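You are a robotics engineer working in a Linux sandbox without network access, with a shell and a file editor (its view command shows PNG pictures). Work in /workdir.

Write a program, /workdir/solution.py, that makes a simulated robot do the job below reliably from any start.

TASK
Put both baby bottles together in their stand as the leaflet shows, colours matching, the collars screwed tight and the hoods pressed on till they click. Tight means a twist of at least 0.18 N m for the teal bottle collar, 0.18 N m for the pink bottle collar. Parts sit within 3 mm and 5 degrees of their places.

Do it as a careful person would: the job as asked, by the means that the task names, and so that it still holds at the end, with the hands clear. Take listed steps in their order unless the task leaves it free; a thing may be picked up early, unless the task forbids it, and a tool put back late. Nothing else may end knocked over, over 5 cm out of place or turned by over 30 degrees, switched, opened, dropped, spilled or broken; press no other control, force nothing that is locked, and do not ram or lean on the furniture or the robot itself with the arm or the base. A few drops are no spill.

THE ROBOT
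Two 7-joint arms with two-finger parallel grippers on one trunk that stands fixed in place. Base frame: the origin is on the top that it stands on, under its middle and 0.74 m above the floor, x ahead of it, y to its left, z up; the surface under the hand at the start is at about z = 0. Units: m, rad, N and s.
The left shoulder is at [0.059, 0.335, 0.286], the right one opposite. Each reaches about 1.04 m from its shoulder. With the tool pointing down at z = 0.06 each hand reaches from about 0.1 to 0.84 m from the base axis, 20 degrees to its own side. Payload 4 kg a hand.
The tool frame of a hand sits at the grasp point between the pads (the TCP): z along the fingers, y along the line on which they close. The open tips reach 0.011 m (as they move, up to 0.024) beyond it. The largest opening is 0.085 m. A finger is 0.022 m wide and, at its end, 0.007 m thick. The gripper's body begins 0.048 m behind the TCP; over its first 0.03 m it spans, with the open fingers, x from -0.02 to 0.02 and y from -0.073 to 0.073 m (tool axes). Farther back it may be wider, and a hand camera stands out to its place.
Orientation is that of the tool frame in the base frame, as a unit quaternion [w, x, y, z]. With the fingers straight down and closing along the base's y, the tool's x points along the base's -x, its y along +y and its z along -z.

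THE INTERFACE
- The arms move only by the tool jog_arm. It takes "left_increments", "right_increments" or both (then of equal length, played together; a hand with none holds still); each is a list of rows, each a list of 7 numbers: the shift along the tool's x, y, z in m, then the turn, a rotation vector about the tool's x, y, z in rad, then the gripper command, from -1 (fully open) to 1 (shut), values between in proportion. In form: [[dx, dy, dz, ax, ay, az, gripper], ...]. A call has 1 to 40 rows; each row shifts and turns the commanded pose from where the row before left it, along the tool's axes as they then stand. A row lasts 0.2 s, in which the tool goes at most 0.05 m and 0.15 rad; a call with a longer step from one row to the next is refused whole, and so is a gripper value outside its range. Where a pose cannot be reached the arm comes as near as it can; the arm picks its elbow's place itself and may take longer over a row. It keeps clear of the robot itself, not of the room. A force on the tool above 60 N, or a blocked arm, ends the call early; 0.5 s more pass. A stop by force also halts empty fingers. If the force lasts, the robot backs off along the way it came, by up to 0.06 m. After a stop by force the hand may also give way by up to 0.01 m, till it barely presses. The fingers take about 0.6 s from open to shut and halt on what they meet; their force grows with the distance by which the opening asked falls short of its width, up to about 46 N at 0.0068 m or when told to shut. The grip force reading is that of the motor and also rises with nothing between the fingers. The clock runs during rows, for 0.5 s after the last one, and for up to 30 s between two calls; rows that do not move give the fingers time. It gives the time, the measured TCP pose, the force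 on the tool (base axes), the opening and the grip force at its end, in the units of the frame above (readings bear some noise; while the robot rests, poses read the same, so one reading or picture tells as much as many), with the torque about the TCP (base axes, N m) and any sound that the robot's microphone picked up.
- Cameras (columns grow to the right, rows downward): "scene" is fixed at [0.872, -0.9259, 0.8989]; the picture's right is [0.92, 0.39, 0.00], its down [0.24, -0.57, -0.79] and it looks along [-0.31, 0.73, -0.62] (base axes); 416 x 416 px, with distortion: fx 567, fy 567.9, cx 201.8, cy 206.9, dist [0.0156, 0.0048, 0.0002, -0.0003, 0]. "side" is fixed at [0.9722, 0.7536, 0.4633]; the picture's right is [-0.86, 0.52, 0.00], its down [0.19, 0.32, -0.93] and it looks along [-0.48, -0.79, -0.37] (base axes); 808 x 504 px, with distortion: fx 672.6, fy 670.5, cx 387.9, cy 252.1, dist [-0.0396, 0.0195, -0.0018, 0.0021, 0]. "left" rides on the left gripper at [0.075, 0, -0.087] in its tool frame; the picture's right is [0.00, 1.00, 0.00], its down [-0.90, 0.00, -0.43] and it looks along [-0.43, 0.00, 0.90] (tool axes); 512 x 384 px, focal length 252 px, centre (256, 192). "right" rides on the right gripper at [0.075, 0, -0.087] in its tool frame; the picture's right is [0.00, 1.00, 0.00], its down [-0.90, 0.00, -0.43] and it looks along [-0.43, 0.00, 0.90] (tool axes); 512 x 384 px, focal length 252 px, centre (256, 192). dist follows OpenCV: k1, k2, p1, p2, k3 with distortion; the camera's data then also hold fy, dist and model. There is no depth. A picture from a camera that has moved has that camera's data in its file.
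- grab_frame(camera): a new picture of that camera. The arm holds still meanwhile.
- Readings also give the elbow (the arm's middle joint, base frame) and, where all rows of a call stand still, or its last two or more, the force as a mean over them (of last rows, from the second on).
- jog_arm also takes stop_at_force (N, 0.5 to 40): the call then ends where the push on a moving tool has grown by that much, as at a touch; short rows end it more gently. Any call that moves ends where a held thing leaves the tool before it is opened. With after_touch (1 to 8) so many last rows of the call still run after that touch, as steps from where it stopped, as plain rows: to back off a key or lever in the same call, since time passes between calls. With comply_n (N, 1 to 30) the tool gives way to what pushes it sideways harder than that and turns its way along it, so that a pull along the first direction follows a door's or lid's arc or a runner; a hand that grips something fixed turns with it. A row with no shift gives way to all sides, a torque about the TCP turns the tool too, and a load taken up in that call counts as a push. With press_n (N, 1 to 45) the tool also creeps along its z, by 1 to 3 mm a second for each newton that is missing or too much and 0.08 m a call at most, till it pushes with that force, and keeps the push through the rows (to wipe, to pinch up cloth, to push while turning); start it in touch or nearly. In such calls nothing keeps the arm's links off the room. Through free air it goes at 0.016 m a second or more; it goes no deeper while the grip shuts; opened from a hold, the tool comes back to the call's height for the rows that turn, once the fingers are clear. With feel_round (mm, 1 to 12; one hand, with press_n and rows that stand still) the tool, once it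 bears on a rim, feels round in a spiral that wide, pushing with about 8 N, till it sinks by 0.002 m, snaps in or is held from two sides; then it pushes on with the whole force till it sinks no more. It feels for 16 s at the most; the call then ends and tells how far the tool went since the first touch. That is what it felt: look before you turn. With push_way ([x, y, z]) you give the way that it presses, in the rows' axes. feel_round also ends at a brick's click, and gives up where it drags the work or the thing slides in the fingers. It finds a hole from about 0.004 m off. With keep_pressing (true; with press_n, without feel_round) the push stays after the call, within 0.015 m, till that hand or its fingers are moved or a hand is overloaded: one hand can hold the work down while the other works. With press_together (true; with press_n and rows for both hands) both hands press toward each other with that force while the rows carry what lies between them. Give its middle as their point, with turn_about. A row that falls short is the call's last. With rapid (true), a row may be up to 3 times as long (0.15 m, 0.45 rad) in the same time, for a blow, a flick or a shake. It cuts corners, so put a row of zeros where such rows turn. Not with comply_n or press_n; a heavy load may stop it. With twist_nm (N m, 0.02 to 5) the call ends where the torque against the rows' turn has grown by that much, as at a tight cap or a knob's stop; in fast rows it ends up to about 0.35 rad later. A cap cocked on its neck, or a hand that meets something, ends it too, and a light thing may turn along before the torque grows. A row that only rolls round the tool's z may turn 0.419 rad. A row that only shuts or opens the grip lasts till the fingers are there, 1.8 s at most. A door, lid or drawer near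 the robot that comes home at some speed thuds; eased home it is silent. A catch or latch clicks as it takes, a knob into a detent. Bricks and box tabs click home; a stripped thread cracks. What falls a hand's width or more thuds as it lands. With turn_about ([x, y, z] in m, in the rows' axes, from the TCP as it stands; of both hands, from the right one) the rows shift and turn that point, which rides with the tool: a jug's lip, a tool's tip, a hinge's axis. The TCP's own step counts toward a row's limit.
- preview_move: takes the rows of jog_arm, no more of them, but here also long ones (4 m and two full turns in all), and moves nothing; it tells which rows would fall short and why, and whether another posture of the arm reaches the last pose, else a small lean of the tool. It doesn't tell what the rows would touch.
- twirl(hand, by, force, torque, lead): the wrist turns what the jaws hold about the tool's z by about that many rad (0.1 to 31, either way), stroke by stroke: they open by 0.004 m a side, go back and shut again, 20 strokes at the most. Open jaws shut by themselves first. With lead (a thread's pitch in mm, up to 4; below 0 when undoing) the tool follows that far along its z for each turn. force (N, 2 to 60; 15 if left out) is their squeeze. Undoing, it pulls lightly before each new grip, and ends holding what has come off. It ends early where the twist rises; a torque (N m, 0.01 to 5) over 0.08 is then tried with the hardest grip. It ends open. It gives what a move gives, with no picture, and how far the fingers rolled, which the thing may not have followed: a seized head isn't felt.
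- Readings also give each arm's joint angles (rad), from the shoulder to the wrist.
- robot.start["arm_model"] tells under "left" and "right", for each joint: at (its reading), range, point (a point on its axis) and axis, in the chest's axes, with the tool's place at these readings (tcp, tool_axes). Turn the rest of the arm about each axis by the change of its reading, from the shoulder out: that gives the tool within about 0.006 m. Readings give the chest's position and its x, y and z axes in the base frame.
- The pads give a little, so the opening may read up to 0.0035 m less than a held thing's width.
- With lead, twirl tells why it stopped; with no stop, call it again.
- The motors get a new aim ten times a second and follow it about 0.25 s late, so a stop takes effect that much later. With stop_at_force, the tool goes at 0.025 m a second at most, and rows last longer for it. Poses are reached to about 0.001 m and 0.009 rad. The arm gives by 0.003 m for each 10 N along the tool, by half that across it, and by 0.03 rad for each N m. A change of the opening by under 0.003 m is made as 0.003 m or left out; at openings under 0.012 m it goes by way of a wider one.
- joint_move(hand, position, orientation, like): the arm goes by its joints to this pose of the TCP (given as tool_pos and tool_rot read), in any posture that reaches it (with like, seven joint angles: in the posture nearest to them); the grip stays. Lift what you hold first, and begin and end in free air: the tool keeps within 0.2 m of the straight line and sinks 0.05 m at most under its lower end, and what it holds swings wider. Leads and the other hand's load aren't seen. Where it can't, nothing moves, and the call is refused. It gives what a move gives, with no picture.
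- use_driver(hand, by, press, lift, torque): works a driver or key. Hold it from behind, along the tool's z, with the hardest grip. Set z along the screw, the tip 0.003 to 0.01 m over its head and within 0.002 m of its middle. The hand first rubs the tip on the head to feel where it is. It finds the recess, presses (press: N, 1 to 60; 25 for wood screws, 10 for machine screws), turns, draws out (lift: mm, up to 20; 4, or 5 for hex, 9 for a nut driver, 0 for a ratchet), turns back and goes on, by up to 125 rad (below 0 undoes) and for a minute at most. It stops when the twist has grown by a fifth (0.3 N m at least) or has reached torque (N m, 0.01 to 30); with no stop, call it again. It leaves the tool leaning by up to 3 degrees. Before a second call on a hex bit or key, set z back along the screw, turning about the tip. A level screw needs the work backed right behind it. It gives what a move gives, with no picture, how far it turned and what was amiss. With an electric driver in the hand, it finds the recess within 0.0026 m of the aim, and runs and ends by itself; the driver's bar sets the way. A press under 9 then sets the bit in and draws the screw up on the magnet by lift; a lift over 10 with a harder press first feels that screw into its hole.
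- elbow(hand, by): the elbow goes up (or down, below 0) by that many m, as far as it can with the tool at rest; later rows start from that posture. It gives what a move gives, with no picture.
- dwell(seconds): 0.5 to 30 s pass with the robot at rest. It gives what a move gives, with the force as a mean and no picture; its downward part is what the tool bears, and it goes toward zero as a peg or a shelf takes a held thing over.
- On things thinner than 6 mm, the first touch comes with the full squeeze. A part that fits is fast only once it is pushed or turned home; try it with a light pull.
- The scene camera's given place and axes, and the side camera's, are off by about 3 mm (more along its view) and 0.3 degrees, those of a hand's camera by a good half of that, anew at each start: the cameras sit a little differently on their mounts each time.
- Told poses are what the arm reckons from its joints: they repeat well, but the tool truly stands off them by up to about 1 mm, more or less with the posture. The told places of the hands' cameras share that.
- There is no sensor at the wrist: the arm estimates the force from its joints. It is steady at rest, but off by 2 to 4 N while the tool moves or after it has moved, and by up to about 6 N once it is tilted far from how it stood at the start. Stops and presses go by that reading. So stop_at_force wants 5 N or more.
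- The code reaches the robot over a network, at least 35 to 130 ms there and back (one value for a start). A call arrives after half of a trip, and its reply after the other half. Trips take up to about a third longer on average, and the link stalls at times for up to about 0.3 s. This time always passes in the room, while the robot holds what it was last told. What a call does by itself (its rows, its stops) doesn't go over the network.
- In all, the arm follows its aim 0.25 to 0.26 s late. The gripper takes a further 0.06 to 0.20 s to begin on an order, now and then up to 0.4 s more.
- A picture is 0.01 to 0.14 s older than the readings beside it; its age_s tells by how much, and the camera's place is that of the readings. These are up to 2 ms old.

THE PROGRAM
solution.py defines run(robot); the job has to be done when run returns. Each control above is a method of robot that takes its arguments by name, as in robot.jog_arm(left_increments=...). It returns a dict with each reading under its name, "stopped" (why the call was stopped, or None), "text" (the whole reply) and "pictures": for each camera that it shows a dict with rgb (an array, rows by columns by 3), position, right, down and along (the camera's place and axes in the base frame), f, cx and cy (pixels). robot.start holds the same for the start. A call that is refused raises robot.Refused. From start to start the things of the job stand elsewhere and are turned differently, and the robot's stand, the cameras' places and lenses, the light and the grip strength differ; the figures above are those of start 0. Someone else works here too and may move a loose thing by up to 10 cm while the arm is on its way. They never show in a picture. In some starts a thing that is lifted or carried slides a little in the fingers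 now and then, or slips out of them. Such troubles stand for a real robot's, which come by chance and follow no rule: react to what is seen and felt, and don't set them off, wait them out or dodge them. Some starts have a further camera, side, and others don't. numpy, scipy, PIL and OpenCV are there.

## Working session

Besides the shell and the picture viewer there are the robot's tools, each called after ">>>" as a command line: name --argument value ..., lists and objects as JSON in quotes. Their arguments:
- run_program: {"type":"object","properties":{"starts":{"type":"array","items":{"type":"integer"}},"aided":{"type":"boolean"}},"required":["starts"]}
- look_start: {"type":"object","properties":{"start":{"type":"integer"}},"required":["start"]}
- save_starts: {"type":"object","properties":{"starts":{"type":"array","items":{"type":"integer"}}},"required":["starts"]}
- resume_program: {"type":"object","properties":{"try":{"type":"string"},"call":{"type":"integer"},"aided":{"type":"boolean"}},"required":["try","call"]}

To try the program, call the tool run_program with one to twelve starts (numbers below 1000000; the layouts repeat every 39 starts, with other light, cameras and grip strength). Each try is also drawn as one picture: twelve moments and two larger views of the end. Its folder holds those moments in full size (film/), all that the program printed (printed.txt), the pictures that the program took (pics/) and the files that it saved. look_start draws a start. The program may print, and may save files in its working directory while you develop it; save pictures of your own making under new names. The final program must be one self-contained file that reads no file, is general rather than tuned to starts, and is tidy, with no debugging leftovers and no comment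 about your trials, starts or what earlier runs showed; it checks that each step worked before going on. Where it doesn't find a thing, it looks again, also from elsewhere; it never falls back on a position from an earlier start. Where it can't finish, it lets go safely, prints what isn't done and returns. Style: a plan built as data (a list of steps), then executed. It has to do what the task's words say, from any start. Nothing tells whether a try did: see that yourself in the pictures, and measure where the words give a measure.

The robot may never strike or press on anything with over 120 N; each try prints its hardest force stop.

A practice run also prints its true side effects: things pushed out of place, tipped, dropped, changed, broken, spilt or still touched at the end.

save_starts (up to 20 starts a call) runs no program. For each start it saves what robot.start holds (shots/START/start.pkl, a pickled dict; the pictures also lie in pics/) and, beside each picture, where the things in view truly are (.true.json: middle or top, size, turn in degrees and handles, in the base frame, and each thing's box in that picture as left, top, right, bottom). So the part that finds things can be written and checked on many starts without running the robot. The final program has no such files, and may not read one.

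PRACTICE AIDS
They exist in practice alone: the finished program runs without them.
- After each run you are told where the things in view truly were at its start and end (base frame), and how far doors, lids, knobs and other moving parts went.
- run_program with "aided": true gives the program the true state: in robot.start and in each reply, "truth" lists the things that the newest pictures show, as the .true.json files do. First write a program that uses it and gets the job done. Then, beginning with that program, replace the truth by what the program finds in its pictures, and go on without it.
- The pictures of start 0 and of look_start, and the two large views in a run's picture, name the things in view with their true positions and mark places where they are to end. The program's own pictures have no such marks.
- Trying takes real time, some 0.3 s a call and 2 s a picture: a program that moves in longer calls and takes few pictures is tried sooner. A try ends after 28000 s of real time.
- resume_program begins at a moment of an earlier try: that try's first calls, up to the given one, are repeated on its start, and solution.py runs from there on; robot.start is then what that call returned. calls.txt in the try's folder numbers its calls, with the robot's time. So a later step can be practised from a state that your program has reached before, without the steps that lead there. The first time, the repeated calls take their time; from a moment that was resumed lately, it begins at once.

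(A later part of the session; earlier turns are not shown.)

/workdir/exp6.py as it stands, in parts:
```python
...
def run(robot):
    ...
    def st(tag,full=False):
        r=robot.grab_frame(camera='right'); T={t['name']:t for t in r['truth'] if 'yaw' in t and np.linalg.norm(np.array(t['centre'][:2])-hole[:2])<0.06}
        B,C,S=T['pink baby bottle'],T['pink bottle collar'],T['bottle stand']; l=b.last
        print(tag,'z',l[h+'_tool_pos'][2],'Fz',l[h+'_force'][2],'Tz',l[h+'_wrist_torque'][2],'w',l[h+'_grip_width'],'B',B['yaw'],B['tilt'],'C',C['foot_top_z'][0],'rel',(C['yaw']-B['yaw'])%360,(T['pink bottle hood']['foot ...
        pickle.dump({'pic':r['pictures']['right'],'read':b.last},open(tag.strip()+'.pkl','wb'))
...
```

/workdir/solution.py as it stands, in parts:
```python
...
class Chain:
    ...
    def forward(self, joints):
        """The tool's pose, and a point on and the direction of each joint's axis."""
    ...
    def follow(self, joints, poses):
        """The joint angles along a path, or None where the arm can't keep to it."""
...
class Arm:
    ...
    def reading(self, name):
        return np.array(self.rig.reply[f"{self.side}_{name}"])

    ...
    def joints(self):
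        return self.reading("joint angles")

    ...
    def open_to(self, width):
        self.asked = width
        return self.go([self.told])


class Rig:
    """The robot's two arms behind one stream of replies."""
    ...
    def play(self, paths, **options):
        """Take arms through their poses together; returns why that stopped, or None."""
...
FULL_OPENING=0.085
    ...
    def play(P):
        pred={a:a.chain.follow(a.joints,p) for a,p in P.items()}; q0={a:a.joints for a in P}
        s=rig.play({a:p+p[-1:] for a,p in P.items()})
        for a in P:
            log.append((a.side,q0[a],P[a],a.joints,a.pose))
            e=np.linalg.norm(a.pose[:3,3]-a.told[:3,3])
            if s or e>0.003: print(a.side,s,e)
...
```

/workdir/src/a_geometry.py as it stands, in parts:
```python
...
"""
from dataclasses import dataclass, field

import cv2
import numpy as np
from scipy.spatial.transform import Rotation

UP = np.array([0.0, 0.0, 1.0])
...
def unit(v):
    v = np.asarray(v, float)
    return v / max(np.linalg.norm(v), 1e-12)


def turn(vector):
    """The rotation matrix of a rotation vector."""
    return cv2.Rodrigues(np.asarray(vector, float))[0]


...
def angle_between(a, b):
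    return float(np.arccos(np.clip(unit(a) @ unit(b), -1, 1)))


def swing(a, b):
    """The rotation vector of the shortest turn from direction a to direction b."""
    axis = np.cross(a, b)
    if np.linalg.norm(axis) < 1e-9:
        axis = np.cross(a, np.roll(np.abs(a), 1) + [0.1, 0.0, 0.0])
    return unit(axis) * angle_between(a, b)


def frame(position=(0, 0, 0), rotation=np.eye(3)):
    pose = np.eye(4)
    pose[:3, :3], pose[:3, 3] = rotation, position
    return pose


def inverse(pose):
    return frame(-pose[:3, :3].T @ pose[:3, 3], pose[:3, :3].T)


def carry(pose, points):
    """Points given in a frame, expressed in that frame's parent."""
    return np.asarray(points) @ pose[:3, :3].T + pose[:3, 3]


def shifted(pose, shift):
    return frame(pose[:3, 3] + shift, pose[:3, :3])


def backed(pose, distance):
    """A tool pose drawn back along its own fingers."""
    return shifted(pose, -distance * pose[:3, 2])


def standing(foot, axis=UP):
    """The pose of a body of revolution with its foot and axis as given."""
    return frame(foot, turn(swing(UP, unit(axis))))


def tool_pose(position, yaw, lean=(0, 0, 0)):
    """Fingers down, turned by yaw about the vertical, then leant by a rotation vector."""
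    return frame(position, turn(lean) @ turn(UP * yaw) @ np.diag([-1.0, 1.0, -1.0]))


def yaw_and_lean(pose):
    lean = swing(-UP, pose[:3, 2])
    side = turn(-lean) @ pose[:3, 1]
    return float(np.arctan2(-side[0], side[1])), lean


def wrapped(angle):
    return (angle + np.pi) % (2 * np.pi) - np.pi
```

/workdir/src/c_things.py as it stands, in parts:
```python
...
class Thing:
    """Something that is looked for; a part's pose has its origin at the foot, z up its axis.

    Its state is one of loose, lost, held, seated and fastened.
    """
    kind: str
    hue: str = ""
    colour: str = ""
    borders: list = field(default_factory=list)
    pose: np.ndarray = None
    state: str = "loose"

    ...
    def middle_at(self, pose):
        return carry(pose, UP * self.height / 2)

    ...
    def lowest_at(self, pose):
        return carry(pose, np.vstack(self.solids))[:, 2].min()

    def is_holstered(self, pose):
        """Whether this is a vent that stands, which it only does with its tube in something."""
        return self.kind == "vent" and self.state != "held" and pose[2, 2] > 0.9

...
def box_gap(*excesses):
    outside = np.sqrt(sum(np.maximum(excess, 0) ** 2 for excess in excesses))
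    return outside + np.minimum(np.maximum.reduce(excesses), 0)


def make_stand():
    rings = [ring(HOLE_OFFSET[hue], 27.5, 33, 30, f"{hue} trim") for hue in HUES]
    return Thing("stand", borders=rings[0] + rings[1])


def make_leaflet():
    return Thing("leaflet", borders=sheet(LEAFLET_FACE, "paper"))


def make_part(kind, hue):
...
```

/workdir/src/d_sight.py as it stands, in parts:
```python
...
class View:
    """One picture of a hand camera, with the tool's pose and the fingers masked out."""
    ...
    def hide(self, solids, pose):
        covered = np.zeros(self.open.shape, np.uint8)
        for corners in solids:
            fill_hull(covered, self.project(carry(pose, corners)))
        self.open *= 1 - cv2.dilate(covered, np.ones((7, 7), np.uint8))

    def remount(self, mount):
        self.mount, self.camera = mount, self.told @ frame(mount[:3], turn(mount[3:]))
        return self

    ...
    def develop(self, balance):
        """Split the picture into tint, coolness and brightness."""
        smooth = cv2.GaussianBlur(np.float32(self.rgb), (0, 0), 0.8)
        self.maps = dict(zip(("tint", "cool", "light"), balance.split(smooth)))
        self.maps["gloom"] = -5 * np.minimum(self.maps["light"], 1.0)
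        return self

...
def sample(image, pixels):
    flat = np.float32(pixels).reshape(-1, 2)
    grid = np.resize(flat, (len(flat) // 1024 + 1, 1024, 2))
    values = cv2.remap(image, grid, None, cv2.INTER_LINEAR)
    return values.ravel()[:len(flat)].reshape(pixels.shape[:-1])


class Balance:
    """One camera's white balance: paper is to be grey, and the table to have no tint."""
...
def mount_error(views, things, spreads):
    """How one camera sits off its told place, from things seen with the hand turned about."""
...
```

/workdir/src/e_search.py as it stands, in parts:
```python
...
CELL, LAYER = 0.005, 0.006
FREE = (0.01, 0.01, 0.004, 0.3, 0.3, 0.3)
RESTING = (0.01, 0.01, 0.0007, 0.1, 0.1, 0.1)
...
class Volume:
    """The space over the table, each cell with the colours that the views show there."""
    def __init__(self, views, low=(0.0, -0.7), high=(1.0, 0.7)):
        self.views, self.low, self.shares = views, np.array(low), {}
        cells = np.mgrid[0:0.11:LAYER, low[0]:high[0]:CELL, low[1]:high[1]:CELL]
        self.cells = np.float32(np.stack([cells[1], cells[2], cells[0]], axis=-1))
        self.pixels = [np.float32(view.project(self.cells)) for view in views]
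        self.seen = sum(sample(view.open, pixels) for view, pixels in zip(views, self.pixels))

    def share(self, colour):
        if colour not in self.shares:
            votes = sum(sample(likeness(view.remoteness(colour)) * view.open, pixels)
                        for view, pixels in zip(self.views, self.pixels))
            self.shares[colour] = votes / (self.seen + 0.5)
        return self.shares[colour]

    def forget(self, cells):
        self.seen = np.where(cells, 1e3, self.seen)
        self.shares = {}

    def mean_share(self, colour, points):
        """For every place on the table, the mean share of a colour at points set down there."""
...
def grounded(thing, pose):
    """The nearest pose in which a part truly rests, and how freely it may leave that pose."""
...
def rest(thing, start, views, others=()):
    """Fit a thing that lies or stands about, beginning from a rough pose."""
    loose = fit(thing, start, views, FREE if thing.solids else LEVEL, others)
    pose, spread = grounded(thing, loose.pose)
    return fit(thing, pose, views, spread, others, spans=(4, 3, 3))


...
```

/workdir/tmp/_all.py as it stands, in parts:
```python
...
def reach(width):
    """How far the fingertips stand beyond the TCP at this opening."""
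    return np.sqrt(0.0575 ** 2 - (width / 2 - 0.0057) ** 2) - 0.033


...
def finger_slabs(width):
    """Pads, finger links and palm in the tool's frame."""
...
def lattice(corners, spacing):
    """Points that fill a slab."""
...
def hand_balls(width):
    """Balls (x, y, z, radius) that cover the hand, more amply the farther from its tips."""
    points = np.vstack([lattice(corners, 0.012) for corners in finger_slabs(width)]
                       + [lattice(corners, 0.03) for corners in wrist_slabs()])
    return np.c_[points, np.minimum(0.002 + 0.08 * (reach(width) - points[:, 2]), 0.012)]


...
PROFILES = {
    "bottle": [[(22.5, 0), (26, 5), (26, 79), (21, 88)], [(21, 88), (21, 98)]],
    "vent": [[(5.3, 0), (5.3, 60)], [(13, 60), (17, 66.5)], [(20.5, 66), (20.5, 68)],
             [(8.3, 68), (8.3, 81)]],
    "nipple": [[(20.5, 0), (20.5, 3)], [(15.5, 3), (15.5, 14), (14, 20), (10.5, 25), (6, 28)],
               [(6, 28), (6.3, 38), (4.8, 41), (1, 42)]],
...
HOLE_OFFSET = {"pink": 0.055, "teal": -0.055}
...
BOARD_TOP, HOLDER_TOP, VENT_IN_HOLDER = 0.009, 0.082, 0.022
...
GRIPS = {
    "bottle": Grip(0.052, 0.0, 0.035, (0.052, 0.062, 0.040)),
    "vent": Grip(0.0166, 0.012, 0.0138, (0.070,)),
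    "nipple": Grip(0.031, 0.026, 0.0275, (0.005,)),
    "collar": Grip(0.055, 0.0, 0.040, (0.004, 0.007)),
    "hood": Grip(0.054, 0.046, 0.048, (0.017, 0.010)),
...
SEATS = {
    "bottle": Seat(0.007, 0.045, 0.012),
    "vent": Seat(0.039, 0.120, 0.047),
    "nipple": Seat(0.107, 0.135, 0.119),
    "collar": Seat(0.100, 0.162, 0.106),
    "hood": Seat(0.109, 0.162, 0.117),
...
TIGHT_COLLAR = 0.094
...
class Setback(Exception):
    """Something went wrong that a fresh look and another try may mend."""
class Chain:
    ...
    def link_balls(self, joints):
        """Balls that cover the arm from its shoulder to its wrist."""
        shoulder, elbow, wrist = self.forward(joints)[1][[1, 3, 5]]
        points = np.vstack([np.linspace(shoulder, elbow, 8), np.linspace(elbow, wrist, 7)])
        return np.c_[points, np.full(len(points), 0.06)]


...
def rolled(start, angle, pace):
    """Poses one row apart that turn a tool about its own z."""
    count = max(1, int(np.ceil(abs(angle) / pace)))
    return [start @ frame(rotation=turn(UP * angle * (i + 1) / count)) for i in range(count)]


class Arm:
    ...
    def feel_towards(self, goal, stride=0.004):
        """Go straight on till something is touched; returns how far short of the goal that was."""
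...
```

```bash
cd /workdir && cat > src/g_scene.py <<'E'
# ---------------------------------------------------------------- the scene

FAR = 0.05
CLUTTER_TOP = 0.1
ROBOT_POSTS = [(0.0, 0.0, 0.04, 0.3), (0.06, 0.33, 0.05, 0.25), (0.06, -0.33, 0.05, 0.25)]


class Scene:
    """Where everything on the table is believed to be."""

    def __init__(self):
        self.leaflet, self.stand = make_leaflet(), make_stand()
        self.parts = {(kind, hue): make_part(kind, hue) for kind in PROFILES for hue in HUES}
        self.holders, self.bumps, self.ghosts = {}, [], []
        self.clutter = None

    def located(self):
        """The parts that stand or lie at a known place."""
        return [part for part in self.parts.values()
                if part.pose is not None and part.state not in ("lost", "held")]

    def stack(self, hue):
        return [part for part in self.located() if part.hue == hue and part.in_place]

    def place_of(self, part):
        """The pose that a part has when it sits in the stand."""
        tight = part.kind == "collar" and part.state == "fastened"
        height = TIGHT_COLLAR if tight else SEATS[part.kind].home
        return standing(carry(self.stand.pose, [HOLE_OFFSET[part.hue], 0, height]))

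    def put(self, thing, pose):
        """Take note of where a loose thing is, and of what goes with it."""
        thing.pose, thing.state = pose, "loose"
        if thing is self.stand:
            for part in self.located():
                if part.in_place:
                    part.pose = self.place_of(part)
        elif thing.is_holstered(pose) and abs(pose[2, 3] - VENT_IN_HOLDER) < 0.005:
            self.holders[thing] = (*pose[:2, 3], 0.029, HOLDER_TOP)

    def sort_twins(self):
        """Vents and nipples are alike; each goes with the hue whose parts are nearer."""
        for kind in ("vent", "nipple"):
            twins = [self.parts[kind, hue] for hue in HUES]
            lean = [np.mean([np.linalg.norm(part.middle - twin.middle) * HOLE_OFFSET[part.hue]
                             for part in self.located() if part.kind not in ("vent", "nipple")])
                    if twin.pose is not None else 0 for twin in twins]
            if lean[0] > lean[1]:
                twins[0].pose, twins[1].pose = twins[1].pose, twins[0].pose

    def map_clutter(self, volume):
        """Take for clutter whatever isn't wood at a hand's height, and isn't a known thing."""
        level = round(0.066 / LAYER)
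        cells = volume.cells[level]
        filled = (volume.share("wood")[level] < 0.15) & (volume.seen[level] > 1.5)
        filled &= self.gap(cells) > 0.02
        filled = cv2.morphologyEx(np.uint8(filled), cv2.MORPH_OPEN, np.ones((3, 3), np.uint8))
        self.clutter = volume.low, CELL * cv2.distanceTransform(1 - filled, cv2.DIST_L2, 5)

    def clutter_gap(self, points):
        low, distances = self.clutter
        sideways = sample(distances, ((points[..., :2] - low) / CELL)[..., ::-1])
        return box_gap(sideways - CELL, points[..., 2] - CLUTTER_TOP)

    def gap(self, points, without=None):
        """How far points are from the table and all that is known on it, up to FAR."""
        gaps = np.minimum(points[..., 2] + 0.001, FAR)
        for x, y, radius, top in ROBOT_POSTS + self.bumps + list(self.holders.values()):
            sideways = np.hypot(points[..., 0] - x, points[..., 1] - y) - radius
            gaps = np.minimum(gaps, np.maximum(sideways, points[..., 2] - top))
        for thing in [self.leaflet, self.stand] + self.located():
            if thing is not without and thing.pose is not None:
                extent = thing.height / 2 + thing.radius if thing.solids else 0.32
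                near = np.square(points - thing.middle).sum(axis=-1) < (extent + FAR) ** 2
                gaps[near] = np.minimum(gaps[near], thing.gap(points[near]))
        return gaps
E
cat > src/h_planner.py <<'E'
# ---------------------------------------------------------------- planning moves

CAMERA = np.array([0.075, 0.0, -0.087])
SAFE_FLOOR = 0.115
STANDOFF = 0.055
SLANTS = np.radians([0, 12, -12, 24, -24, 36, -36, 46, -46, 56, -56, 66, -66])
YAWS = np.radians(np.arange(0, 360, 15))


@dataclass
class Move:
    """A tool pose at which an arm is to work, and the path to where it begins to close in."""
    arm: Arm
    pose: np.ndarray
    path: list


def holds(part):
    """Ways to hold a part, each a cost and the tool's pose in the part's frame.

    A slanted tool is set so that the lower corner of its pads is at the fingertip height.
    """
    grip = GRIPS[part.kind]
    for rank, tips in enumerate(grip.tips):
        for slant in SLANTS:
            sine, cosine = np.sin(slant), np.cos(slant)
            aside, back = 0.006 * sine, 0.003 + 0.009 * sine ** 2
            height = tips + (0.011 - abs(aside)) * abs(sine) + back * cosine
            hold = tool_pose(UP * height, 0, [0, slant, 0])
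            hold = hold @ frame([aside, 0, back - reach(grip.width)])
            if part.gap(carry(part.pose @ hold, lattice(finger_slabs(0)[-1], 0.01))).min() > 0.002:
                yield 0.15 * rank + 0.3 * bool(slant) + slant ** 2, hold


def opening_for(part):
    return GRIPS[part.kind].width + 0.02


def upright_tool(seat, foot, yaw):
    """The tool's pose that stands a part, held at seat, upright on a given foot."""
    lean = swing(tool_pose(foot, yaw)[:3, :3] @ seat[:3, 2], UP)
    pose = tool_pose(foot, yaw, lean)
    return shifted(pose, -pose[:3, :3] @ seat[:3, 3])


def easy_yaw(arm, point):
    """The yaw that leaves the wrist's last joint near the middle of its range."""
    x, y, _ = point - arm.shoulder
    return np.arctan2(y, x) + np.pi


def strain(arm, pose):
    """A cost for an awkward tool pose; endless where the wrist is out of the arm's range."""
    wrist = backed(pose, 0.31)[:3, 3] - arm.shoulder
    if not 0.27 < np.linalg.norm(wrist) < 0.72 or pose[2, 2] > -0.3:
        return np.inf
    yaw, lean = yaw_and_lean(pose)
    return 0.1 * abs(wrapped(yaw - easy_yaw(arm, pose[:3, 3]))) + lean @ lean


class Planner:
    """Finds tool poses and paths that an arm can reach and that are clear of the scene."""

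    def __init__(self, rig, scene):
        self.rig, self.scene = rig, scene

    @staticmethod
    def balls(arm):
        """Balls that cover a hand and its load, in the tool's frame."""
        balls = hand_balls(max(arm.width, arm.asked))
        if arm.load:
            points = carry(arm.seat, np.vstack(arm.load.solids)[::3])
            balls = np.vstack([balls, np.c_[points, np.full(len(points), 0.002)]])
        return balls

    def room(self, arm, poses, balls, without=None):
        """The least room that balls in the tool's frame have in any of some poses."""
        points = np.array([carry(pose, balls[:, :3]) for pose in poses])
        return (self.gap(arm, points, without) - balls[:, 3]).min()

    def gap(self, arm, points, without=None):
        other, gaps = self.rig.other(arm), self.scene.gap(points, without)
        hand = carry(other.pose, [(0.02, 0, z) for z in (-0.24, -0.17, -0.1, -0.03)])
        balls = np.vstack([other.chain.link_balls(other.joints), np.c_[hand, np.full(4, 0.09)]])
        apart = cdist(points.reshape(-1, 3), balls[:, :3]) - balls[:, 3]
        return np.minimum(gaps, apart.min(axis=1).reshape(gaps.shape))

    def crowding(self, arm, poses, balls, without=None):
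        """A cost for working close to things, to clutter or to the boards; endless in touch."""
        room = self.room(arm, poses, balls, without)
        points = carry(poses[0], balls[:, :3])
        clutter = (self.scene.clutter_gap(points) - balls[:, 3]).min()
        low = max(BOARD_TOP + 0.003 - points[:, 2].min(), 0)
        return (np.inf if room < -0.002 else
                40 * max(0.012 - room, 0) + np.clip(80 * (0.008 - clutter), 0, 1.5) + 30 * low)

    def can_follow(self, arm, joints, path):
        trail = arm.chain.follow(joints, path)
        if trail is None:
            return False
        links = np.vstack([arm.chain.link_balls(joints)[3:] for joints in trail[::2] + trail[-1:]])
        return self.gap(arm, links[:, :3]).min() > FAR - 1e-6

    def route(self, arm, goal, onward=()):
        """A path to a goal, over the top of things, after which the arm can go onward; or None."""
        start, balls = arm.pose, self.balls(arm)
        wanted = min(0.015, self.room(arm, [start, goal], balls) - 0.002)
        step = inverse(start) @ goal
        near = np.linalg.norm(step[:3, 3]) < 0.12 and np.trace(step[:3, :3]) > 2.9
        for floor in [0.0] * bool(near) + [SAFE_FLOOR, 0.18, 0.29]:
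            first, second = (shifted(pose, UP * max(floor - carry(pose, balls[:, :3])[:, 2].min(), 0))
                             for pose in (start, goal))
            for across in sorted((glide(first, second, laps) for laps in (0, 1, -1)), key=len):
                path = glide(start, first) + across + glide(second, goal)
                if (self.can_follow(arm, arm.joints, path + list(onward))
                        and self.room(arm, path, balls) > wanted):
                    return path
        return None

    def reach_any(self, arm, goals, purpose):
        """A path to the first of some goals that is clear and within reach."""
        balls = self.balls(arm)
        for goal in goals:
            if strain(arm, goal) < np.inf and self.room(arm, [goal], balls) > 0.012:
                path = self.route(arm, goal)
                if path:
                    return path
        raise Setback(f"the {arm.side} arm has no way to {purpose}")

    def viewpoint(self, arm, point, yaw, side):
        """A path to where the camera sees a point from one side, past the fingers."""
        outward = unit(np.cross(-UP, point - arm.shoulder))
        ray, points = unit([-0.15, 0.42 * side, 1]), self.balls(arm)[:, :3]
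        goals = []
        for lean, turned, distance in product((0, 0.4, -0.4), (0, 0.8, -0.8, 1.6, -1.6, np.pi),
                                              (0.2, 0.24, 0.28, 0.33, 0.4)):
            pose = tool_pose((0, 0, 0), yaw + turned, outward * lean)
            pose = shifted(pose, point - carry(pose, CAMERA + ray * distance))
            if carry(pose, points)[:, 2].min() > SAFE_FLOOR:
                goals.append(pose)
        return self.reach_any(arm, goals, "look")

    def parking(self, arm):
        spot = np.array([0.38, 0.46 * arm.outward, 0.34])
        goals = [tool_pose(spot, easy_yaw(arm, spot) + yaw) for yaw in (0, 1, -1, 2, -2, np.pi)]
        return self.reach_any(arm, goals, "stand back")

    def grasp(self, part, arms):
        """The best grasp of a part from which it can be stood in its place."""
        width = GRIPS[part.kind].width
        wide, shut = hand_balls(opening_for(part)), hand_balls(width)
        options = []
        for (cost, hold), yaw, (rank, arm) in product(holds(part), YAWS, enumerate(arms)):
            pose = part.pose @ frame(rotation=turn(UP * yaw)) @ hold
            options.append((cost + 0.6 * rank + strain(arm, pose), len(options), False, arm, pose))
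        heapq.heapify(options)
        while options and options[0][0] < np.inf:
            cost, index, weighed, arm, pose = heapq.heappop(options)
            start = backed(pose, STANDOFF)
            if not weighed:
                cost += self.crowding(arm, glide(start, pose, stride=0.02)[::-1], wide, part)
                cost += 0 if self.room(arm, [pose], shut, part) > -0.002 else np.inf
                heapq.heappush(options, (cost, index, True, arm, pose))
                continue
            if not self.placements(arm, part, inverse(pose) @ part.pose, self.scene.place_of(part)):
                continue
            path = self.route(arm, start, glide(start, pose) + glide(pose, shifted(pose, UP * 0.1)))
            if path:
                return Move(arm, pose, path)
        raise Setback(f"there is no way to take the {part.name}")

    def placements(self, arm, part, seat, place):
        """Tool poses that stand a part in a place with room to let go, the best first."""
        wide, options = hand_balls(opening_for(part)), []
        for yaw in YAWS:
            pose = upright_tool(seat, place[:3, 3], yaw)
            cost = strain(arm, pose)
            if cost < np.inf:
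                poses = [pose, shifted(pose, UP * 0.03), backed(pose, 0.03)]
                options.append((cost + self.crowding(arm, poses, wide, part), pose))
        return [pose for cost, pose in sorted(options, key=lambda o: o[0]) if cost < np.inf]

    def placement(self, arm, place):
        """How to bring a held part to its place, with a path to where it hangs clear over it."""
        part = arm.load
        seat = SEATS[part.kind]
        for pose in self.placements(arm, part, arm.seat, place):
            start = shifted(pose, UP * (seat.clear - seat.home))
            path = self.route(arm, start, glide(start, pose) + glide(pose, backed(pose, STANDOFF)))
            if path:
                return Move(arm, pose, path)
        raise Setback(f"there is no way to set the {part.name} in")
E
cat > src/i_eyes.py <<'E'
# ---------------------------------------------------------------- looking

# Stations of the survey: how far ahead, how far to the arm's own side, and the tool's yaw.
SURVEYS = (
    ((0.42, 0.24, 0.0), (0.60, 0.24, 0.0), (0.55, 0.24, 1.6), (0.54, 0.24, 3.1), (0.36, 0.24, 3.1)),
    ((0.30, 0.36, 3.1), (0.45, 0.42, 4.2), (0.62, 0.36, 3.1), (0.62, 0.18, 1.6), (0.36, 0.18, 1.6)),
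)
SURVEY_HEIGHT = 0.33
SEARCH_ORDER = ("collar", "hood", "bottle", "vent", "nipple")
IN_HAND = (0.004, 0.0006, 0.004, 0.03, 0.12, 0.03)
IN_STAND = (0.002, 0.002, 0.0005, 0.02, 0.02, 0.02)


class Eyes:
    """The hand cameras, and what they tell about the scene."""

    def __init__(self, rig, scene, planner):
        self.rig, self.scene, self.planner = rig, scene, planner
        self.mounts, self.balances = {arm.side: np.zeros(6) for arm in rig.arms}, {}

    def look(self, arm):
        """A new view; a part in the fingers is measured in it, and then masked out."""
        picture = self.rig.robot.grab_frame(camera=arm.side)["pictures"][arm.side]
        view = View(picture, arm.side, arm.pose, arm.width).remount(self.mounts[arm.side])
        if arm.side in self.balances:
            view.develop(self.balances[arm.side])
        if arm.load:
            self.measure_load(arm, view)
            view.hide(arm.load.solids, arm.load.pose)
        return view

    @staticmethod
    def measure_load(arm, view):
        part, tool = arm.load, arm.pose
        fits = [fit(part, shifted(part.pose, tool[:3, 2] * slide), [view], IN_HAND, axes=tool[:3, :3])
                for slide in (0, 0.007, 0.014)]
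        best = max(fits, key=lambda found: found.support + 0.1 * (found is fits[0]))
        if best.support > 0.35:
            part.pose, arm.seat = best.pose, inverse(tool) @ best.pose

    def look_round(self, arm, point, yaw):
        """Views of a point from both sides, the nearer side first."""
        across = tool_pose(point, yaw)[:3, 1] @ (point - arm.pose[:3, 3])
        views = []
        for side in (1, -1) if across > 0 else (-1, 1):
            arm.move(self.planner.viewpoint(arm, point, yaw, side))
            views.append(self.look(arm))
        return views

    def sweep(self, stations):
        """Views of the whole table, taken with both arms."""
        views = []
        for ahead, aside, yaw in stations:
            paths = {}
            for arm in self.rig.arms:
                goals = [tool_pose((ahead, aside * arm.outward, SURVEY_HEIGHT + rise),
                                   (yaw + turned) * arm.outward)
                         for turned, rise in product((0, 0.5, -0.5, 1.5, -1.5), (0, 0.08))]
                paths[arm] = self.planner.reach_any(arm, goals, "survey the table")
            self.rig.move(paths)
            views += [self.look(arm) for arm in self.rig.arms]
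        return views

    def survey(self):
        """Find everything, and settle the cameras' colours and mounts on the way."""
        scene, views = self.scene, []
        things = [scene.leaflet, scene.stand] + [scene.parts[kind, hue]
                                                 for kind in SEARCH_ORDER for hue in HUES]
        for stations in SURVEYS:
            views += self.sweep(stations)
            for side in self.mounts:
                own = [view for view in views if view.side == side]
                self.balances[side] = Balance(own)
                for view in own:
                    view.develop(self.balances[side])
            volume = Volume(views)
            for thing in things:
                if thing.pose is None:
                    self.search(thing, volume)
            if all(thing.pose is not None for thing in things):
                break
        scene.holders.clear()
        scene.sort_twins()
        self.calibrate(views, [thing for thing in things if thing.pose is not None])
        scene.map_clutter(Volume(views))

    def calibrate(self, views, things):
        marks = [thing for thing in things if thing is not self.scene.leaflet]
        for _ in range(2):
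            for side in self.mounts:
                own = [view for view in views if view.side == side]
                spreads = [grounded(thing, thing.pose)[1] for thing in marks]
                self.mounts[side] = mount_error(own, marks, spreads)
                for view in own:
                    view.remount(self.mounts[side])
            for thing in things:
                self.scene.put(thing, rest(thing, thing.pose, views, self.scene.located()).pose)

    def search(self, thing, volume):
        leaflet = self.scene.leaflet
        if leaflet.pose is not None and not volume.forgetful:
            volume.forget(leaflet.gap(volume.cells) < 0.008)
        found = search(thing, volume, self.scene.located() + self.scene.ghosts)
        if found:
            self.scene.put(thing, found.pose)
        return bool(found)

    def find(self, arm, thing):
        """Look for a lost thing round where it was last seen, then all over the table."""
        views = []
        if thing.pose is not None:
            spot = thing.middle * [1, 1, 0]
            for yaw in easy_yaw(arm, spot) + np.array([-0.8, 0.8]):
                views += self.look_round(arm, spot + UP * 0.1, yaw)
            if self.search(thing, Volume(views, spot[:2] - 0.2, spot[:2] + 0.2)):
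                return
        for stations in SURVEYS:
            views += self.sweep(stations)
            if self.search(thing, Volume(views)):
                self.rig.move({arm: self.planner.parking(arm) for arm in self.rig.arms})
                return
        raise Setback(f"the {thing.name} is nowhere to be seen")

    def confirm(self, thing, views):
        """Fit a loose thing anew; it counts as lost unless the newest view shows it there."""
        others = self.scene.located()
        found = rest(thing, thing.pose, views, others)
        newest = fit(thing, found.pose, views[-1:], RESTING, others, spans=(3,))
        if min(found.support, newest.support) < 0.3:
            thing.state = "lost"
            raise Setback(f"the {thing.name} isn't where it was")
        self.scene.put(thing, found.pose)

    def sight_stack(self, arm, hue, views):
        """Where the top of a stack, or its empty hole, is: as an offset from its due place."""
        scene = self.scene
        try:
            self.confirm(scene.stand, views)
        except Setback:
            self.find(arm, scene.stand)
            raise
        stack = scene.stack(hue)
        if not stack:
            return np.zeros(3)
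        found = fit(stack[0], stack[0].pose, views, IN_STAND, scene.located(), riders=stack[1:])
        top = stack[-1].middle
        return (carry(found.pose @ inverse(stack[0].pose), top) - top) * [1, 1, 0]

    def check_seat(self, arm, part):
        """Whether a part is seen to sit in its place; if not, it counts as loose or lost."""
        place = self.scene.place_of(part)
        views = self.look_round(arm, part.middle_at(place), arm.yaw)
        part.pose, part.state = place, "seated"
        found = fit(part, place, views, FREE, self.scene.located())
        x, y, z = part.middle_at(found.pose) - part.middle
        if found.support < 0.3:
            part.state = "lost"
        elif np.hypot(x, y) > 0.007 or abs(z) > 0.005 or found.pose[2, 2] < np.cos(0.17):
            self.scene.put(part, found.pose)
        return part.in_place
E
cat > src/j_job.py <<'E'
# ---------------------------------------------------------------- the job

ATTEMPTS = 7
SCREW_GRIP_HEIGHT = 0.0365
SCREW_PRESS = 27
SCREW_STROKE = 4.4
TIGHT_TWIST = 0.25


@dataclass(frozen=True)
class Step:
    """One thing to do to one part, and the state that the part is in once it is done."""
    action: str
    kind: str
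    hue: str
    outcome: str

    def __str__(self):
        return f"{self.action.replace('_', ' ')} the {self.hue} {self.kind}"


LEAFLET = (
    ("bottle", [("set_in", "seated")]),
    ("vent", [("set_in", "seated")]),
    ("nipple", [("set_in", "seated")]),
    ("collar", [("set_in", "seated"), ("screw_tight", "fastened")]),
    ("hood", [("set_in", "seated"), ("press_on", "fastened")]),
)
PLAN = [Step(action, kind, hue, outcome)
        for kind, actions in LEAFLET for hue in HUES for action, outcome in actions]


class Worker:
    """Carries out the steps of the plan."""

    def __init__(self, robot):
        self.rig, self.scene = Rig(robot), Scene()
        self.planner = Planner(self.rig, self.scene)
        self.eyes = Eyes(self.rig, self.scene, self.planner)

    def arms_for(self, point):
        return sorted(self.rig.arms, key=lambda arm: np.linalg.norm(point - arm.shoulder))

    def engage(self, arm):
        """Get the other arm out of this one's way."""
        other = self.rig.other(arm)
        if other.pose[1, 3] * other.outward < 0.44 or other.pose[2, 3] < 0.3:
            other.move(self.planner.parking(other))
        return arm

    def set_in(self, part):
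        arm = next((arm for arm in self.rig.arms if arm.load is part), None) or self.pick_up(part)
        if arm.load:
            self.set_down(arm, part)
            if not self.eyes.check_seat(arm, part):
                raise Setback(f"the {part.name} doesn't sit in its place")

    def pick_up(self, part):
        scene, eyes = self.scene, self.eyes
        if part.pose is None or part.state == "lost":
            place = scene.place_of(part)
            last = place if part.pose is None else part.pose
            arm = self.engage(self.arms_for(last[:3, 3])[0])
            if np.linalg.norm((last - place)[:2, 3]) < 0.04 and eyes.check_seat(arm, part):
                return arm
            if part.state == "lost":
                eyes.find(arm, part)
        arms = self.arms_for(part.middle)
        self.engage(arms[0])
        move = self.planner.grasp(part, arms)
        arm = self.engage(move.arm)
        arm.asked = opening_for(part)
        views = eyes.look_round(arm, part.middle, yaw_and_lean(move.pose)[0])
        eyes.confirm(part, views)

        move, before = self.planner.grasp(part, [arm]), part.pose
        arm.move(move.path)
        views.append(eyes.look(arm))
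        eyes.confirm(part, views)
        sway = turn(swing(before[:3, 2], part.pose[:3, 2]))
        pose = frame(part.middle, sway) @ frame(-part.middle_at(before)) @ move.pose
        arm.move(glide(arm.pose, backed(pose, STANDOFF)))
        self.close_in(arm, part, pose, views)

        arm.open_to(GRIPS[part.kind].asked)
        if arm.width < GRIPS[part.kind].least_width:
            part.state = "lost"
            raise Setback(f"the fingers met no {part.name}")
        miss = inverse(arm.pose) @ pose
        miss[1, 3] = 0
        arm.load, arm.seat, part.state = part, miss @ inverse(pose) @ part.pose, "held"
        rise = max(SAFE_FLOOR - part.lowest_at(part.pose), 0.06)
        arm.move(glide(arm.pose, shifted(arm.pose, UP * rise), stride=0.025))
        return arm

    def close_in(self, arm, part, pose, views):
        """Bring the open fingers round a part, and see that it is still there."""
        short = arm.feel_towards(pose, stride=0.005)
        if short > 0.003:
            tips = [(0, side * (arm.width / 2 + 0.005), reach(arm.width)) for side in (1, -1)]
            self.scene.bumps += [(x, y, 0.008, z) for x, y, z in carry(arm.pose, tips)]
            raise Setback(f"the fingers met something beside the {part.name}")
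        before = part.middle
        self.eyes.confirm(part, views + [self.eyes.look(arm)])
        if np.linalg.norm(part.middle - before) > 0.004:
            raise Setback(f"the {part.name} has shifted")

    def set_down(self, arm, part):
        scene, eyes, seat = self.scene, self.eyes, SEATS[part.kind]
        self.engage(arm)
        place = scene.place_of(part)
        move = self.planner.placement(arm, place)
        top = place[:3, 3] + UP * (seat.clear - seat.home - 0.015)
        views = eyes.look_round(arm, top, yaw_and_lean(move.pose)[0])
        offset = eyes.sight_stack(arm, part.hue, views)
        place = shifted(scene.place_of(part), offset)

        move = self.planner.placement(arm, place)
        arm.move(move.path)
        eyes.look(arm)
        pose = upright_tool(arm.seat, place[:3, 3], yaw_and_lean(move.pose)[0])
        hover = shifted(pose, UP * (seat.clear - seat.home))
        arm.move(glide(arm.pose, hover))
        arm.feel_towards(shifted(pose, -UP * 0.003), stride=0.003)
        if part.pose[2, 3] > seat.release:
            arm.move(glide(arm.pose, hover))
            raise Setback(f"the {part.name} doesn't go in")
        self.let_go(arm)

    def let_go(self, arm):
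        part, arm.load = arm.load, None
        part.state = "lost"
        arm.open_to(opening_for(part))
        arm.move(glide(arm.pose, backed(arm.pose, STANDOFF), stride=0.02))

    def stack_top(self, part):
        """The arm that is to work on a seated part, and the point on its axis at its foot."""
        place = self.scene.place_of(part)[:3, 3]
        arm = self.engage(min(self.rig.arms, key=lambda arm: np.linalg.norm(arm.pose[:3, 3] - place)))
        views = self.eyes.look_round(arm, part.middle, arm.yaw)
        offset = self.eyes.sight_stack(arm, part.hue, views)
        return arm, self.scene.place_of(part)[:3, 3] + offset

    def screw_tight(self, collar):
        """Turn the collar while pressing on it, so that the bottle stays put till it is tight."""
        arm, foot = self.stack_top(collar)
        arm.asked = opening_for(collar)
        pose = tool_pose(foot + UP * (SCREW_GRIP_HEIGHT + 0.001), arm.yaw)
        arm.move(self.planner.reach_any(arm, [backed(pose, 0.06)], "reach the collar"))
        for stroke in range(6):
            way = np.sign(arm.chain.forward(arm.joints)[2][6] @ arm.pose[:3, 2])
            arm.move(rolled(arm.pose, -way * arm.joints[6] - SCREW_STROKE / 2, 0.4))
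            pose = tool_pose(pose[:3, 3], arm.yaw)
            arm.move(glide(arm.pose, backed(pose, 0.01)))
            arm.feel_towards(pose)
            arm.open_to(0.0)
            if not 0.042 < arm.width < 0.058:
                raise Setback(f"the fingers missed the {collar.name}")
            twists, heights = [], []
            for _ in range(4):
                arm.play(rolled(arm.pose, SCREW_STROKE / 4, 0.11), press_n=SCREW_PRESS)
                twists.append(arm.reading("wrist_torque")[2])
                heights.append(arm.pose[2, 3])
            pose[2, 3] = heights[-1] + 0.001
            self.ease_off(arm, SCREW_PRESS)
            arm.open_to(opening_for(collar))
            twist = np.mean(twists[1:]) - arm.reading("wrist_torque")[2]
            home = heights[-1] < TIGHT_COLLAR + SCREW_GRIP_HEIGHT + 0.002
            if home and heights[0] - heights[-1] < 0.0006 and twist > TIGHT_TWIST:
                collar.state = "fastened"
                collar.pose = self.scene.place_of(collar)
                break
        arm.move(glide(arm.pose, backed(arm.pose, 0.07)))
        if collar.state != "fastened":
            raise Setback(f"the {collar.name} doesn't come tight")

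    @staticmethod
    def ease_off(arm, force):
        """Take back as much as the arm gave under a push."""
        arm.play([backed(arm.pose, 0.0003 * force)])

    def press_on(self, hood):
        """Press the hood's crown with shut fingertips till it clicks."""
        arm, foot = self.stack_top(hood)
        arm.asked = 0.0
        pose = tool_pose(foot + UP * (hood.height + reach(0.0)), arm.yaw)
        arm.move(self.planner.reach_any(arm, [backed(pose, 0.03)], "reach the hood"))
        arm.feel_towards(backed(pose, -0.005), stride=0.003)
        for force in (20, 30, 38, 45):
            arm.play([arm.pose] * 8, press_n=force)
            if "snap" in self.rig.reply["text"]:
                hood.state = "fastened"
                break
        self.ease_off(arm, force)
        arm.move(glide(arm.pose, backed(pose, 0.03)))
        arm.asked = FULL_OPENING
        if hood.state != "fastened":
            self.eyes.check_seat(arm, hood)
            raise Setback(f"the {hood.name} didn't click")

    def recover(self):
        """After a setback, draw low hands back up; an empty one opens first."""
        for part in self.scene.parts.values():
            if part.state == "held" and all(arm.load is not part for arm in self.rig.arms):
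                part.state = "lost"
        for arm in self.rig.arms:
            if not arm.load:
                arm.open_to(max(arm.width + 0.01, 0.06))
            if arm.pose[2, 3] < 0.22:
                clear = backed(arm.pose, 0.0 if arm.load else 0.04)
                arm.play(glide(arm.pose, clear, stride=0.02) + glide(clear, shifted(clear, UP * 0.06)))

    def is_done(self, step):
        return self.scene.parts[step.kind, step.hue].state in (step.outcome, "fastened")

    def attempt(self, action, *arguments):
        """Try something a few times over; returns whether it worked."""
        for _ in range(ATTEMPTS):
            try:
                action(*arguments)
                return True
            except Setback as setback:
                print(f"setback: {setback}")
                with suppress(Setback):
                    self.recover()
        return False


def run(robot):
    worker = Worker(robot)
    stuck = set() if worker.attempt(worker.eyes.survey) else set(HUES)
    for step in PLAN:
        part = worker.scene.parts[step.kind, step.hue]
        if step.hue not in stuck and not worker.attempt(getattr(worker, step.action), part):
            stuck.add(step.hue)
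    for arm in worker.rig.arms:
        worker.attempt(worker.engage, arm)
    left = [str(step) for step in PLAN if not worker.is_done(step)]
    print("not done: " + "; ".join(left) if left else "done: both bottles are put together")
E
python3 - <<'E'
p='/workdir/src/a_geometry.py'; s=open(p).read()
s=s.replace('''from dataclasses import dataclass, field

import cv2
import numpy as np
''','''import heapq
from contextlib import suppress
from dataclasses import dataclass, field
from itertools import product

import cv2
import numpy as np
from scipy.spatial.distance import cdist
''')
open(p,'w').write(s)
p='/workdir/src/e_search.py'; s=open(p).read()
s=s.replace('''        self.views, self.low, self.shares = views, np.array(low), {}
''','''        self.views, self.low, self.shares, self.forgetful = views, np.array(low), {}, False
''')
s=s.replace('''        self.shares = {}

    def mean_share''','''        self.shares, self.forgetful = {}, True

    def mean_share''')
open(p,'w').write(s)
E
cat > build.py <<'E'
import sys,glob
src='\n\n'.join(open(f).read() for f in sorted(glob.glob('/workdir/src/*.py')))
for extra in sys.argv[1:]: src+='\n\n'+open(f'/workdir/dev/{extra}.py').read()
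open('/workdir/solution.py','w').write(src); compile(src,'solution.py','exec'); print(len(src.splitlines()),'lines')
E
cat > dev/trace.py <<'E'
# ---- development hooks: log to a file, record every view
import pickle, time, traceback
LOG=open('log.txt','w'); TRUTH={}; RIG=[None]; VIEWS=[]
def log(*a):
    t=RIG[0].reply.get('time_s',0) if RIG[0] else 0
    with np.printoptions(precision=3,suppress=True,linewidth=200): print(f'{t:6.1f} #{CALLS[0]}',*a,file=LOG,flush=True)
CALLS=[0]
class Spy:
    def __init__(s,r): s._r=r; s.start=r.start; s.Refused=r.Refused
    def __getattr__(s,n):
        f=getattr(s._r,n)
        def g(**k):
            r=f(**k); CALLS[0]+=1
            if r.get('truth'): TRUTH['now']=r['truth']
            h=[l for l in r.get('text','').splitlines() if 'heard' in l]
            if h: log('   HEARD',h)
            if r.get('stopped') and 'as much as was asked' not in r['stopped']: log('   STOP',r['stopped'][:200])
            return r
        return g
KEY={'stand':'stand','leaflet':'leaflet','bottle':'%s baby bottle','vent':'vent','nipple':'nipple','collar':'%s bottle collar','hood':'%s bottle hood'}
def true_of(t,pose):
    k=KEY[t.kind]; k=k%t.hue if '%' in k else k
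    c=t.middle_at(pose); L=[x for x in TRUTH.get('now',[]) if k in x['name']]
    return min(L,key=lambda x:np.linalg.norm(np.array(x['centre'])-c)) if L else None
def err(t,pose=None):
    pose=t.pose if pose is None else pose
    x=true_of(t,pose); tilt=np.degrees(angle_between(pose[:3,2],UP))
    if x is None: return f'at {t.middle_at(pose)} tilt {tilt:.0f}'
    e=(t.middle_at(pose)-x['centre'])*1000
    return f"err {e[0]:.1f} {e[1]:.1f} {e[2] if t.solids else 0:.1f} tilt {tilt:.0f}/{x['tilt']}"
def wrap(cls,name,before=None,after=None):
    raw=cls.__dict__[name]; f=getattr(cls,name)
    def g(*a,**k):
        if before: before(*a,**k)
        t0=time.process_time()
        r=f(*a,**k)
        if after: after(r,*a,**k)
        return r
    setattr(cls,name,staticmethod(g) if isinstance(raw,staticmethod) else g)
FITS=[]
_fit=fit
def fit(*a,**k):
    r=_fit(*a,**k); FITS.append(r); del FITS[:-10]; return r
def sups(n): return ' '.join(f'{f.support:.2f}' for f in FITS[-n:])
_init=Rig.__init__
def _rig(s,robot): _init(s,robot); RIG[0]=s
Rig.__init__=_rig
_sb=Setback.__init__
def _setback(s,m): _sb(s,m); log('SETBACK',m,'|',sups(3))
Setback.__init__=_setback
_view=View.__init__
def _v(s,picture,side,tool,width):
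    _view(s,picture,side,tool,width); a=[a for a in RIG[0].arms if a.side==side][0]
    ok,jpg=cv2.imencode('.png',picture['rgb'])
    VIEWS.append(dict(call=CALLS[0],side=side,pic={**{k:v for k,v in picture.items() if k!='rgb'},'png':jpg},pose=tool,width=width,truth=TRUTH.get('now'),load=a.load and (a.load.kind,a.load.hue,a.seat),
      things={t.name:(t.pose,t.state) for t in [W[0].scene.stand,W[0].scene.leaflet,*W[0].scene.parts.values()]}))
View.__init__=_v
W=[None]
wrap(Worker,'__init__',after=lambda r,s,robot:W.__setitem__(0,s))
def hold_text(m):
    y,l=yaw_and_lean(m.pose); return f'{m.arm.side} yaw {np.degrees(y):.0f} lean {np.degrees(np.linalg.norm(l)):.0f} rows {len(m.path)}'
wrap(Eyes,'survey',after=lambda r,s:log('survey',{k:(m*1000).round(1) for k,m in s.mounts.items()},[t.name for t in s.scene.parts.values() if t.pose is None]))
wrap(Eyes,'confirm',after=lambda r,s,t,v:log('  confirm',t.name,len(v),err(t),sups(2)))
wrap(Eyes,'measure_load',after=lambda r,a,v:log('  in hand',err(a.load),sups(3),'seat',(a.seat[:3,3]*1000).round(1),'w',a.width))
wrap(Eyes,'find',before=lambda s,a,t:log('  find',t.name),after=lambda r,s,a,t:log('  found',err(t)))
wrap(Eyes,'sight_stack',after=lambda r,s,a,h,v:log('  stack',(r*1000).round(1),sups(1),*[err(p,shifted(p.pose,r)) for p in s.scene.stack(h)[-1:]]))
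wrap(Eyes,'check_seat',after=lambda r,s,a,p:log('  seat',r,sups(1),'fit',err(p,FITS[-1].pose),'off',((p.middle_at(FITS[-1].pose)-p.middle_at(s.scene.place_of(p)))*1000).round(1)))
wrap(Planner,'grasp',after=lambda r,s,p,a:log('  grasp',hold_text(r),'slant',round(np.degrees(angle_between(-r.pose[:3,2],p.pose[:3,2])))))
wrap(Planner,'placement',after=lambda r,s,a,p:log('  place',hold_text(r)))
wrap(Arm,'feel_towards',after=lambda r,s,g,**k:log('  feel short %.1f'%(r*1000),'F',s.reading('force'),*(['foot z %.1f'%(s.load.pose[2,3]*1000)] if s.load else [])))
def _play(r,s,poses,**k):
    if 'press_n' in k: log('  press',k['press_n'],'z %.1f'%(s.pose[2,3]*1000),'F',s.reading('force'),'T',s.reading('wrist_torque'),'w',s.width,'j7 %.2f'%s.joints[6],r or '')
wrap(Arm,'play',after=_play)
for n in('set_in','screw_tight','press_on'): wrap(Worker,n,before=lambda s,p,n=n:log(n.upper(),p.name,p.state,[a.joints.round(1) for a in s.rig.arms]))
_run=run
def run(robot):
    try: _run(Spy(robot))
    except Exception: log(traceback.format_exc()); print(traceback.format_exc()[-600:])
    finally:
        log('END cpu %.0f'%time.process_time())
        e=W[0].eyes
        pickle.dump(dict(views=VIEWS,mounts=e.mounts,balances={k:(b.wood,b.gains) for k,b in e.balances.items()}),open('views.pkl','wb'))
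E
python3 build.py trace
```

```text
1688 lines
```

>>> run_program --starts '[0]' --aided true

```text
start 0: the program ran to its end; ended at 556 s after 384 calls; force stops 0; side effects: none; picture: runs/015_start0/film.png
truly, at the start (base frame, m): bottle stand middle [0.457, 0.046, 0.015], turned 135.0 degrees; teal baby bottle middle [0.359, -0.176, 0.058], turned -18.0 degrees; bottle vent middle [0.371, -0.316, 0.063], turned 85.0 degrees; bottle nipple middle [0.445, -0.157, 0.026], turned 178.0 degrees; pink baby bottle middle [0.45, 0.368, 0.058], turned -179.0 degrees; bottle vent middle [0.355, 0.345, 0.063], turned 90.0 degrees; bottle nipple middle [0.45, 0.292, 0.03], turned 95.0 degrees; teal bottle collar middle [0.529, -0.183, 0.02], turned 151.0 degrees; teal bottle hood middle [0.58, -0.281, 0.034], turned -124.0 degrees; pink bottle collar middle [0.529, 0.31, 0.02], turned 170.0 degrees; pink bottle hood middle [0.578, 0.215, 0.031], turned -131.0 degrees; right bottle parts board middle [0.439, 0.295, 0.041], turned 90.0 degrees; baby bottle leaflet middle [0.185, -0.025, 0.133], turned 89.0 degrees; left bottle parts board middle [0.46, -0.273, 0.041], turned 85.0 degrees; small laundry bin middle [0.295, 0.535, 0.038], turned 90.0 degrees; orange t-shirt middle [0.283, 0.542, 0.033], its own corners (two of the hem, then the upper outer ends) [[0.338, 0.573, 0.006], [0.327, 0.507, 0.006], [0.302, 0.458, 0.008], [0.255, 0.566, 0.005]], the middle of its top edge [0.283, 0.48, 0.031], 21% lying open
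truly, at the end (base frame, m): bottle stand middle [0.457, 0.044, 0.015], turned 136.0 degrees; teal baby bottle middle [0.496, 0.006, 0.056], turned -3.0 degrees; bottle vent middle [0.496, 0.006, 0.08], turned 130.0 degrees; bottle nipple middle [0.443, -0.155, 0.026], turned 177.0 degrees; pink baby bottle middle [0.419, 0.083, 0.056], turned -47.0 degrees; bottle vent middle [0.419, 0.083, 0.079], turned -139.0 degrees; bottle nipple middle [0.419, 0.083, 0.128], turned -141.0 degrees; teal bottle collar middle [0.529, -0.183, 0.02], turned 151.0 degrees; teal bottle hood middle [0.58, -0.281, 0.034], turned -124.0 degrees; pink bottle collar middle [0.419, 0.083, 0.104], turned 100.0 degrees; pink bottle hood middle [0.419, 0.083, 0.133], turned -139.0 degrees; orange t-shirt middle [0.283, 0.542, 0.033], its own corners (two of the hem, then the upper outer ends) [[0.338, 0.573, 0.006], [0.327, 0.507, 0.006], [0.302, 0.458, 0.008], [0.255, 0.566, 0.005]], the middle of its top edge [0.283, 0.48, 0.031], 21% lying open; small laundry bin middle [0.295, 0.535, 0.038], turned 90.0 degrees; right bottle parts board middle [0.439, 0.295, 0.041], turned 90.0 degrees; left bottle parts board middle [0.46, -0.273, 0.041], turned 85.0 degrees
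setback: the fingers met no teal nipple
setback: the fingers met no teal nipple
setback: the fingers met no teal nipple
setback: the fingers met no teal nipple
setback: the fingers met no teal nipple
setback: the fingers met no teal nipple
setback: the fingers met no teal nipple
not done: set in the teal nipple; set in the teal collar; screw tight the teal collar; set in the teal hood; press on the teal hood
```

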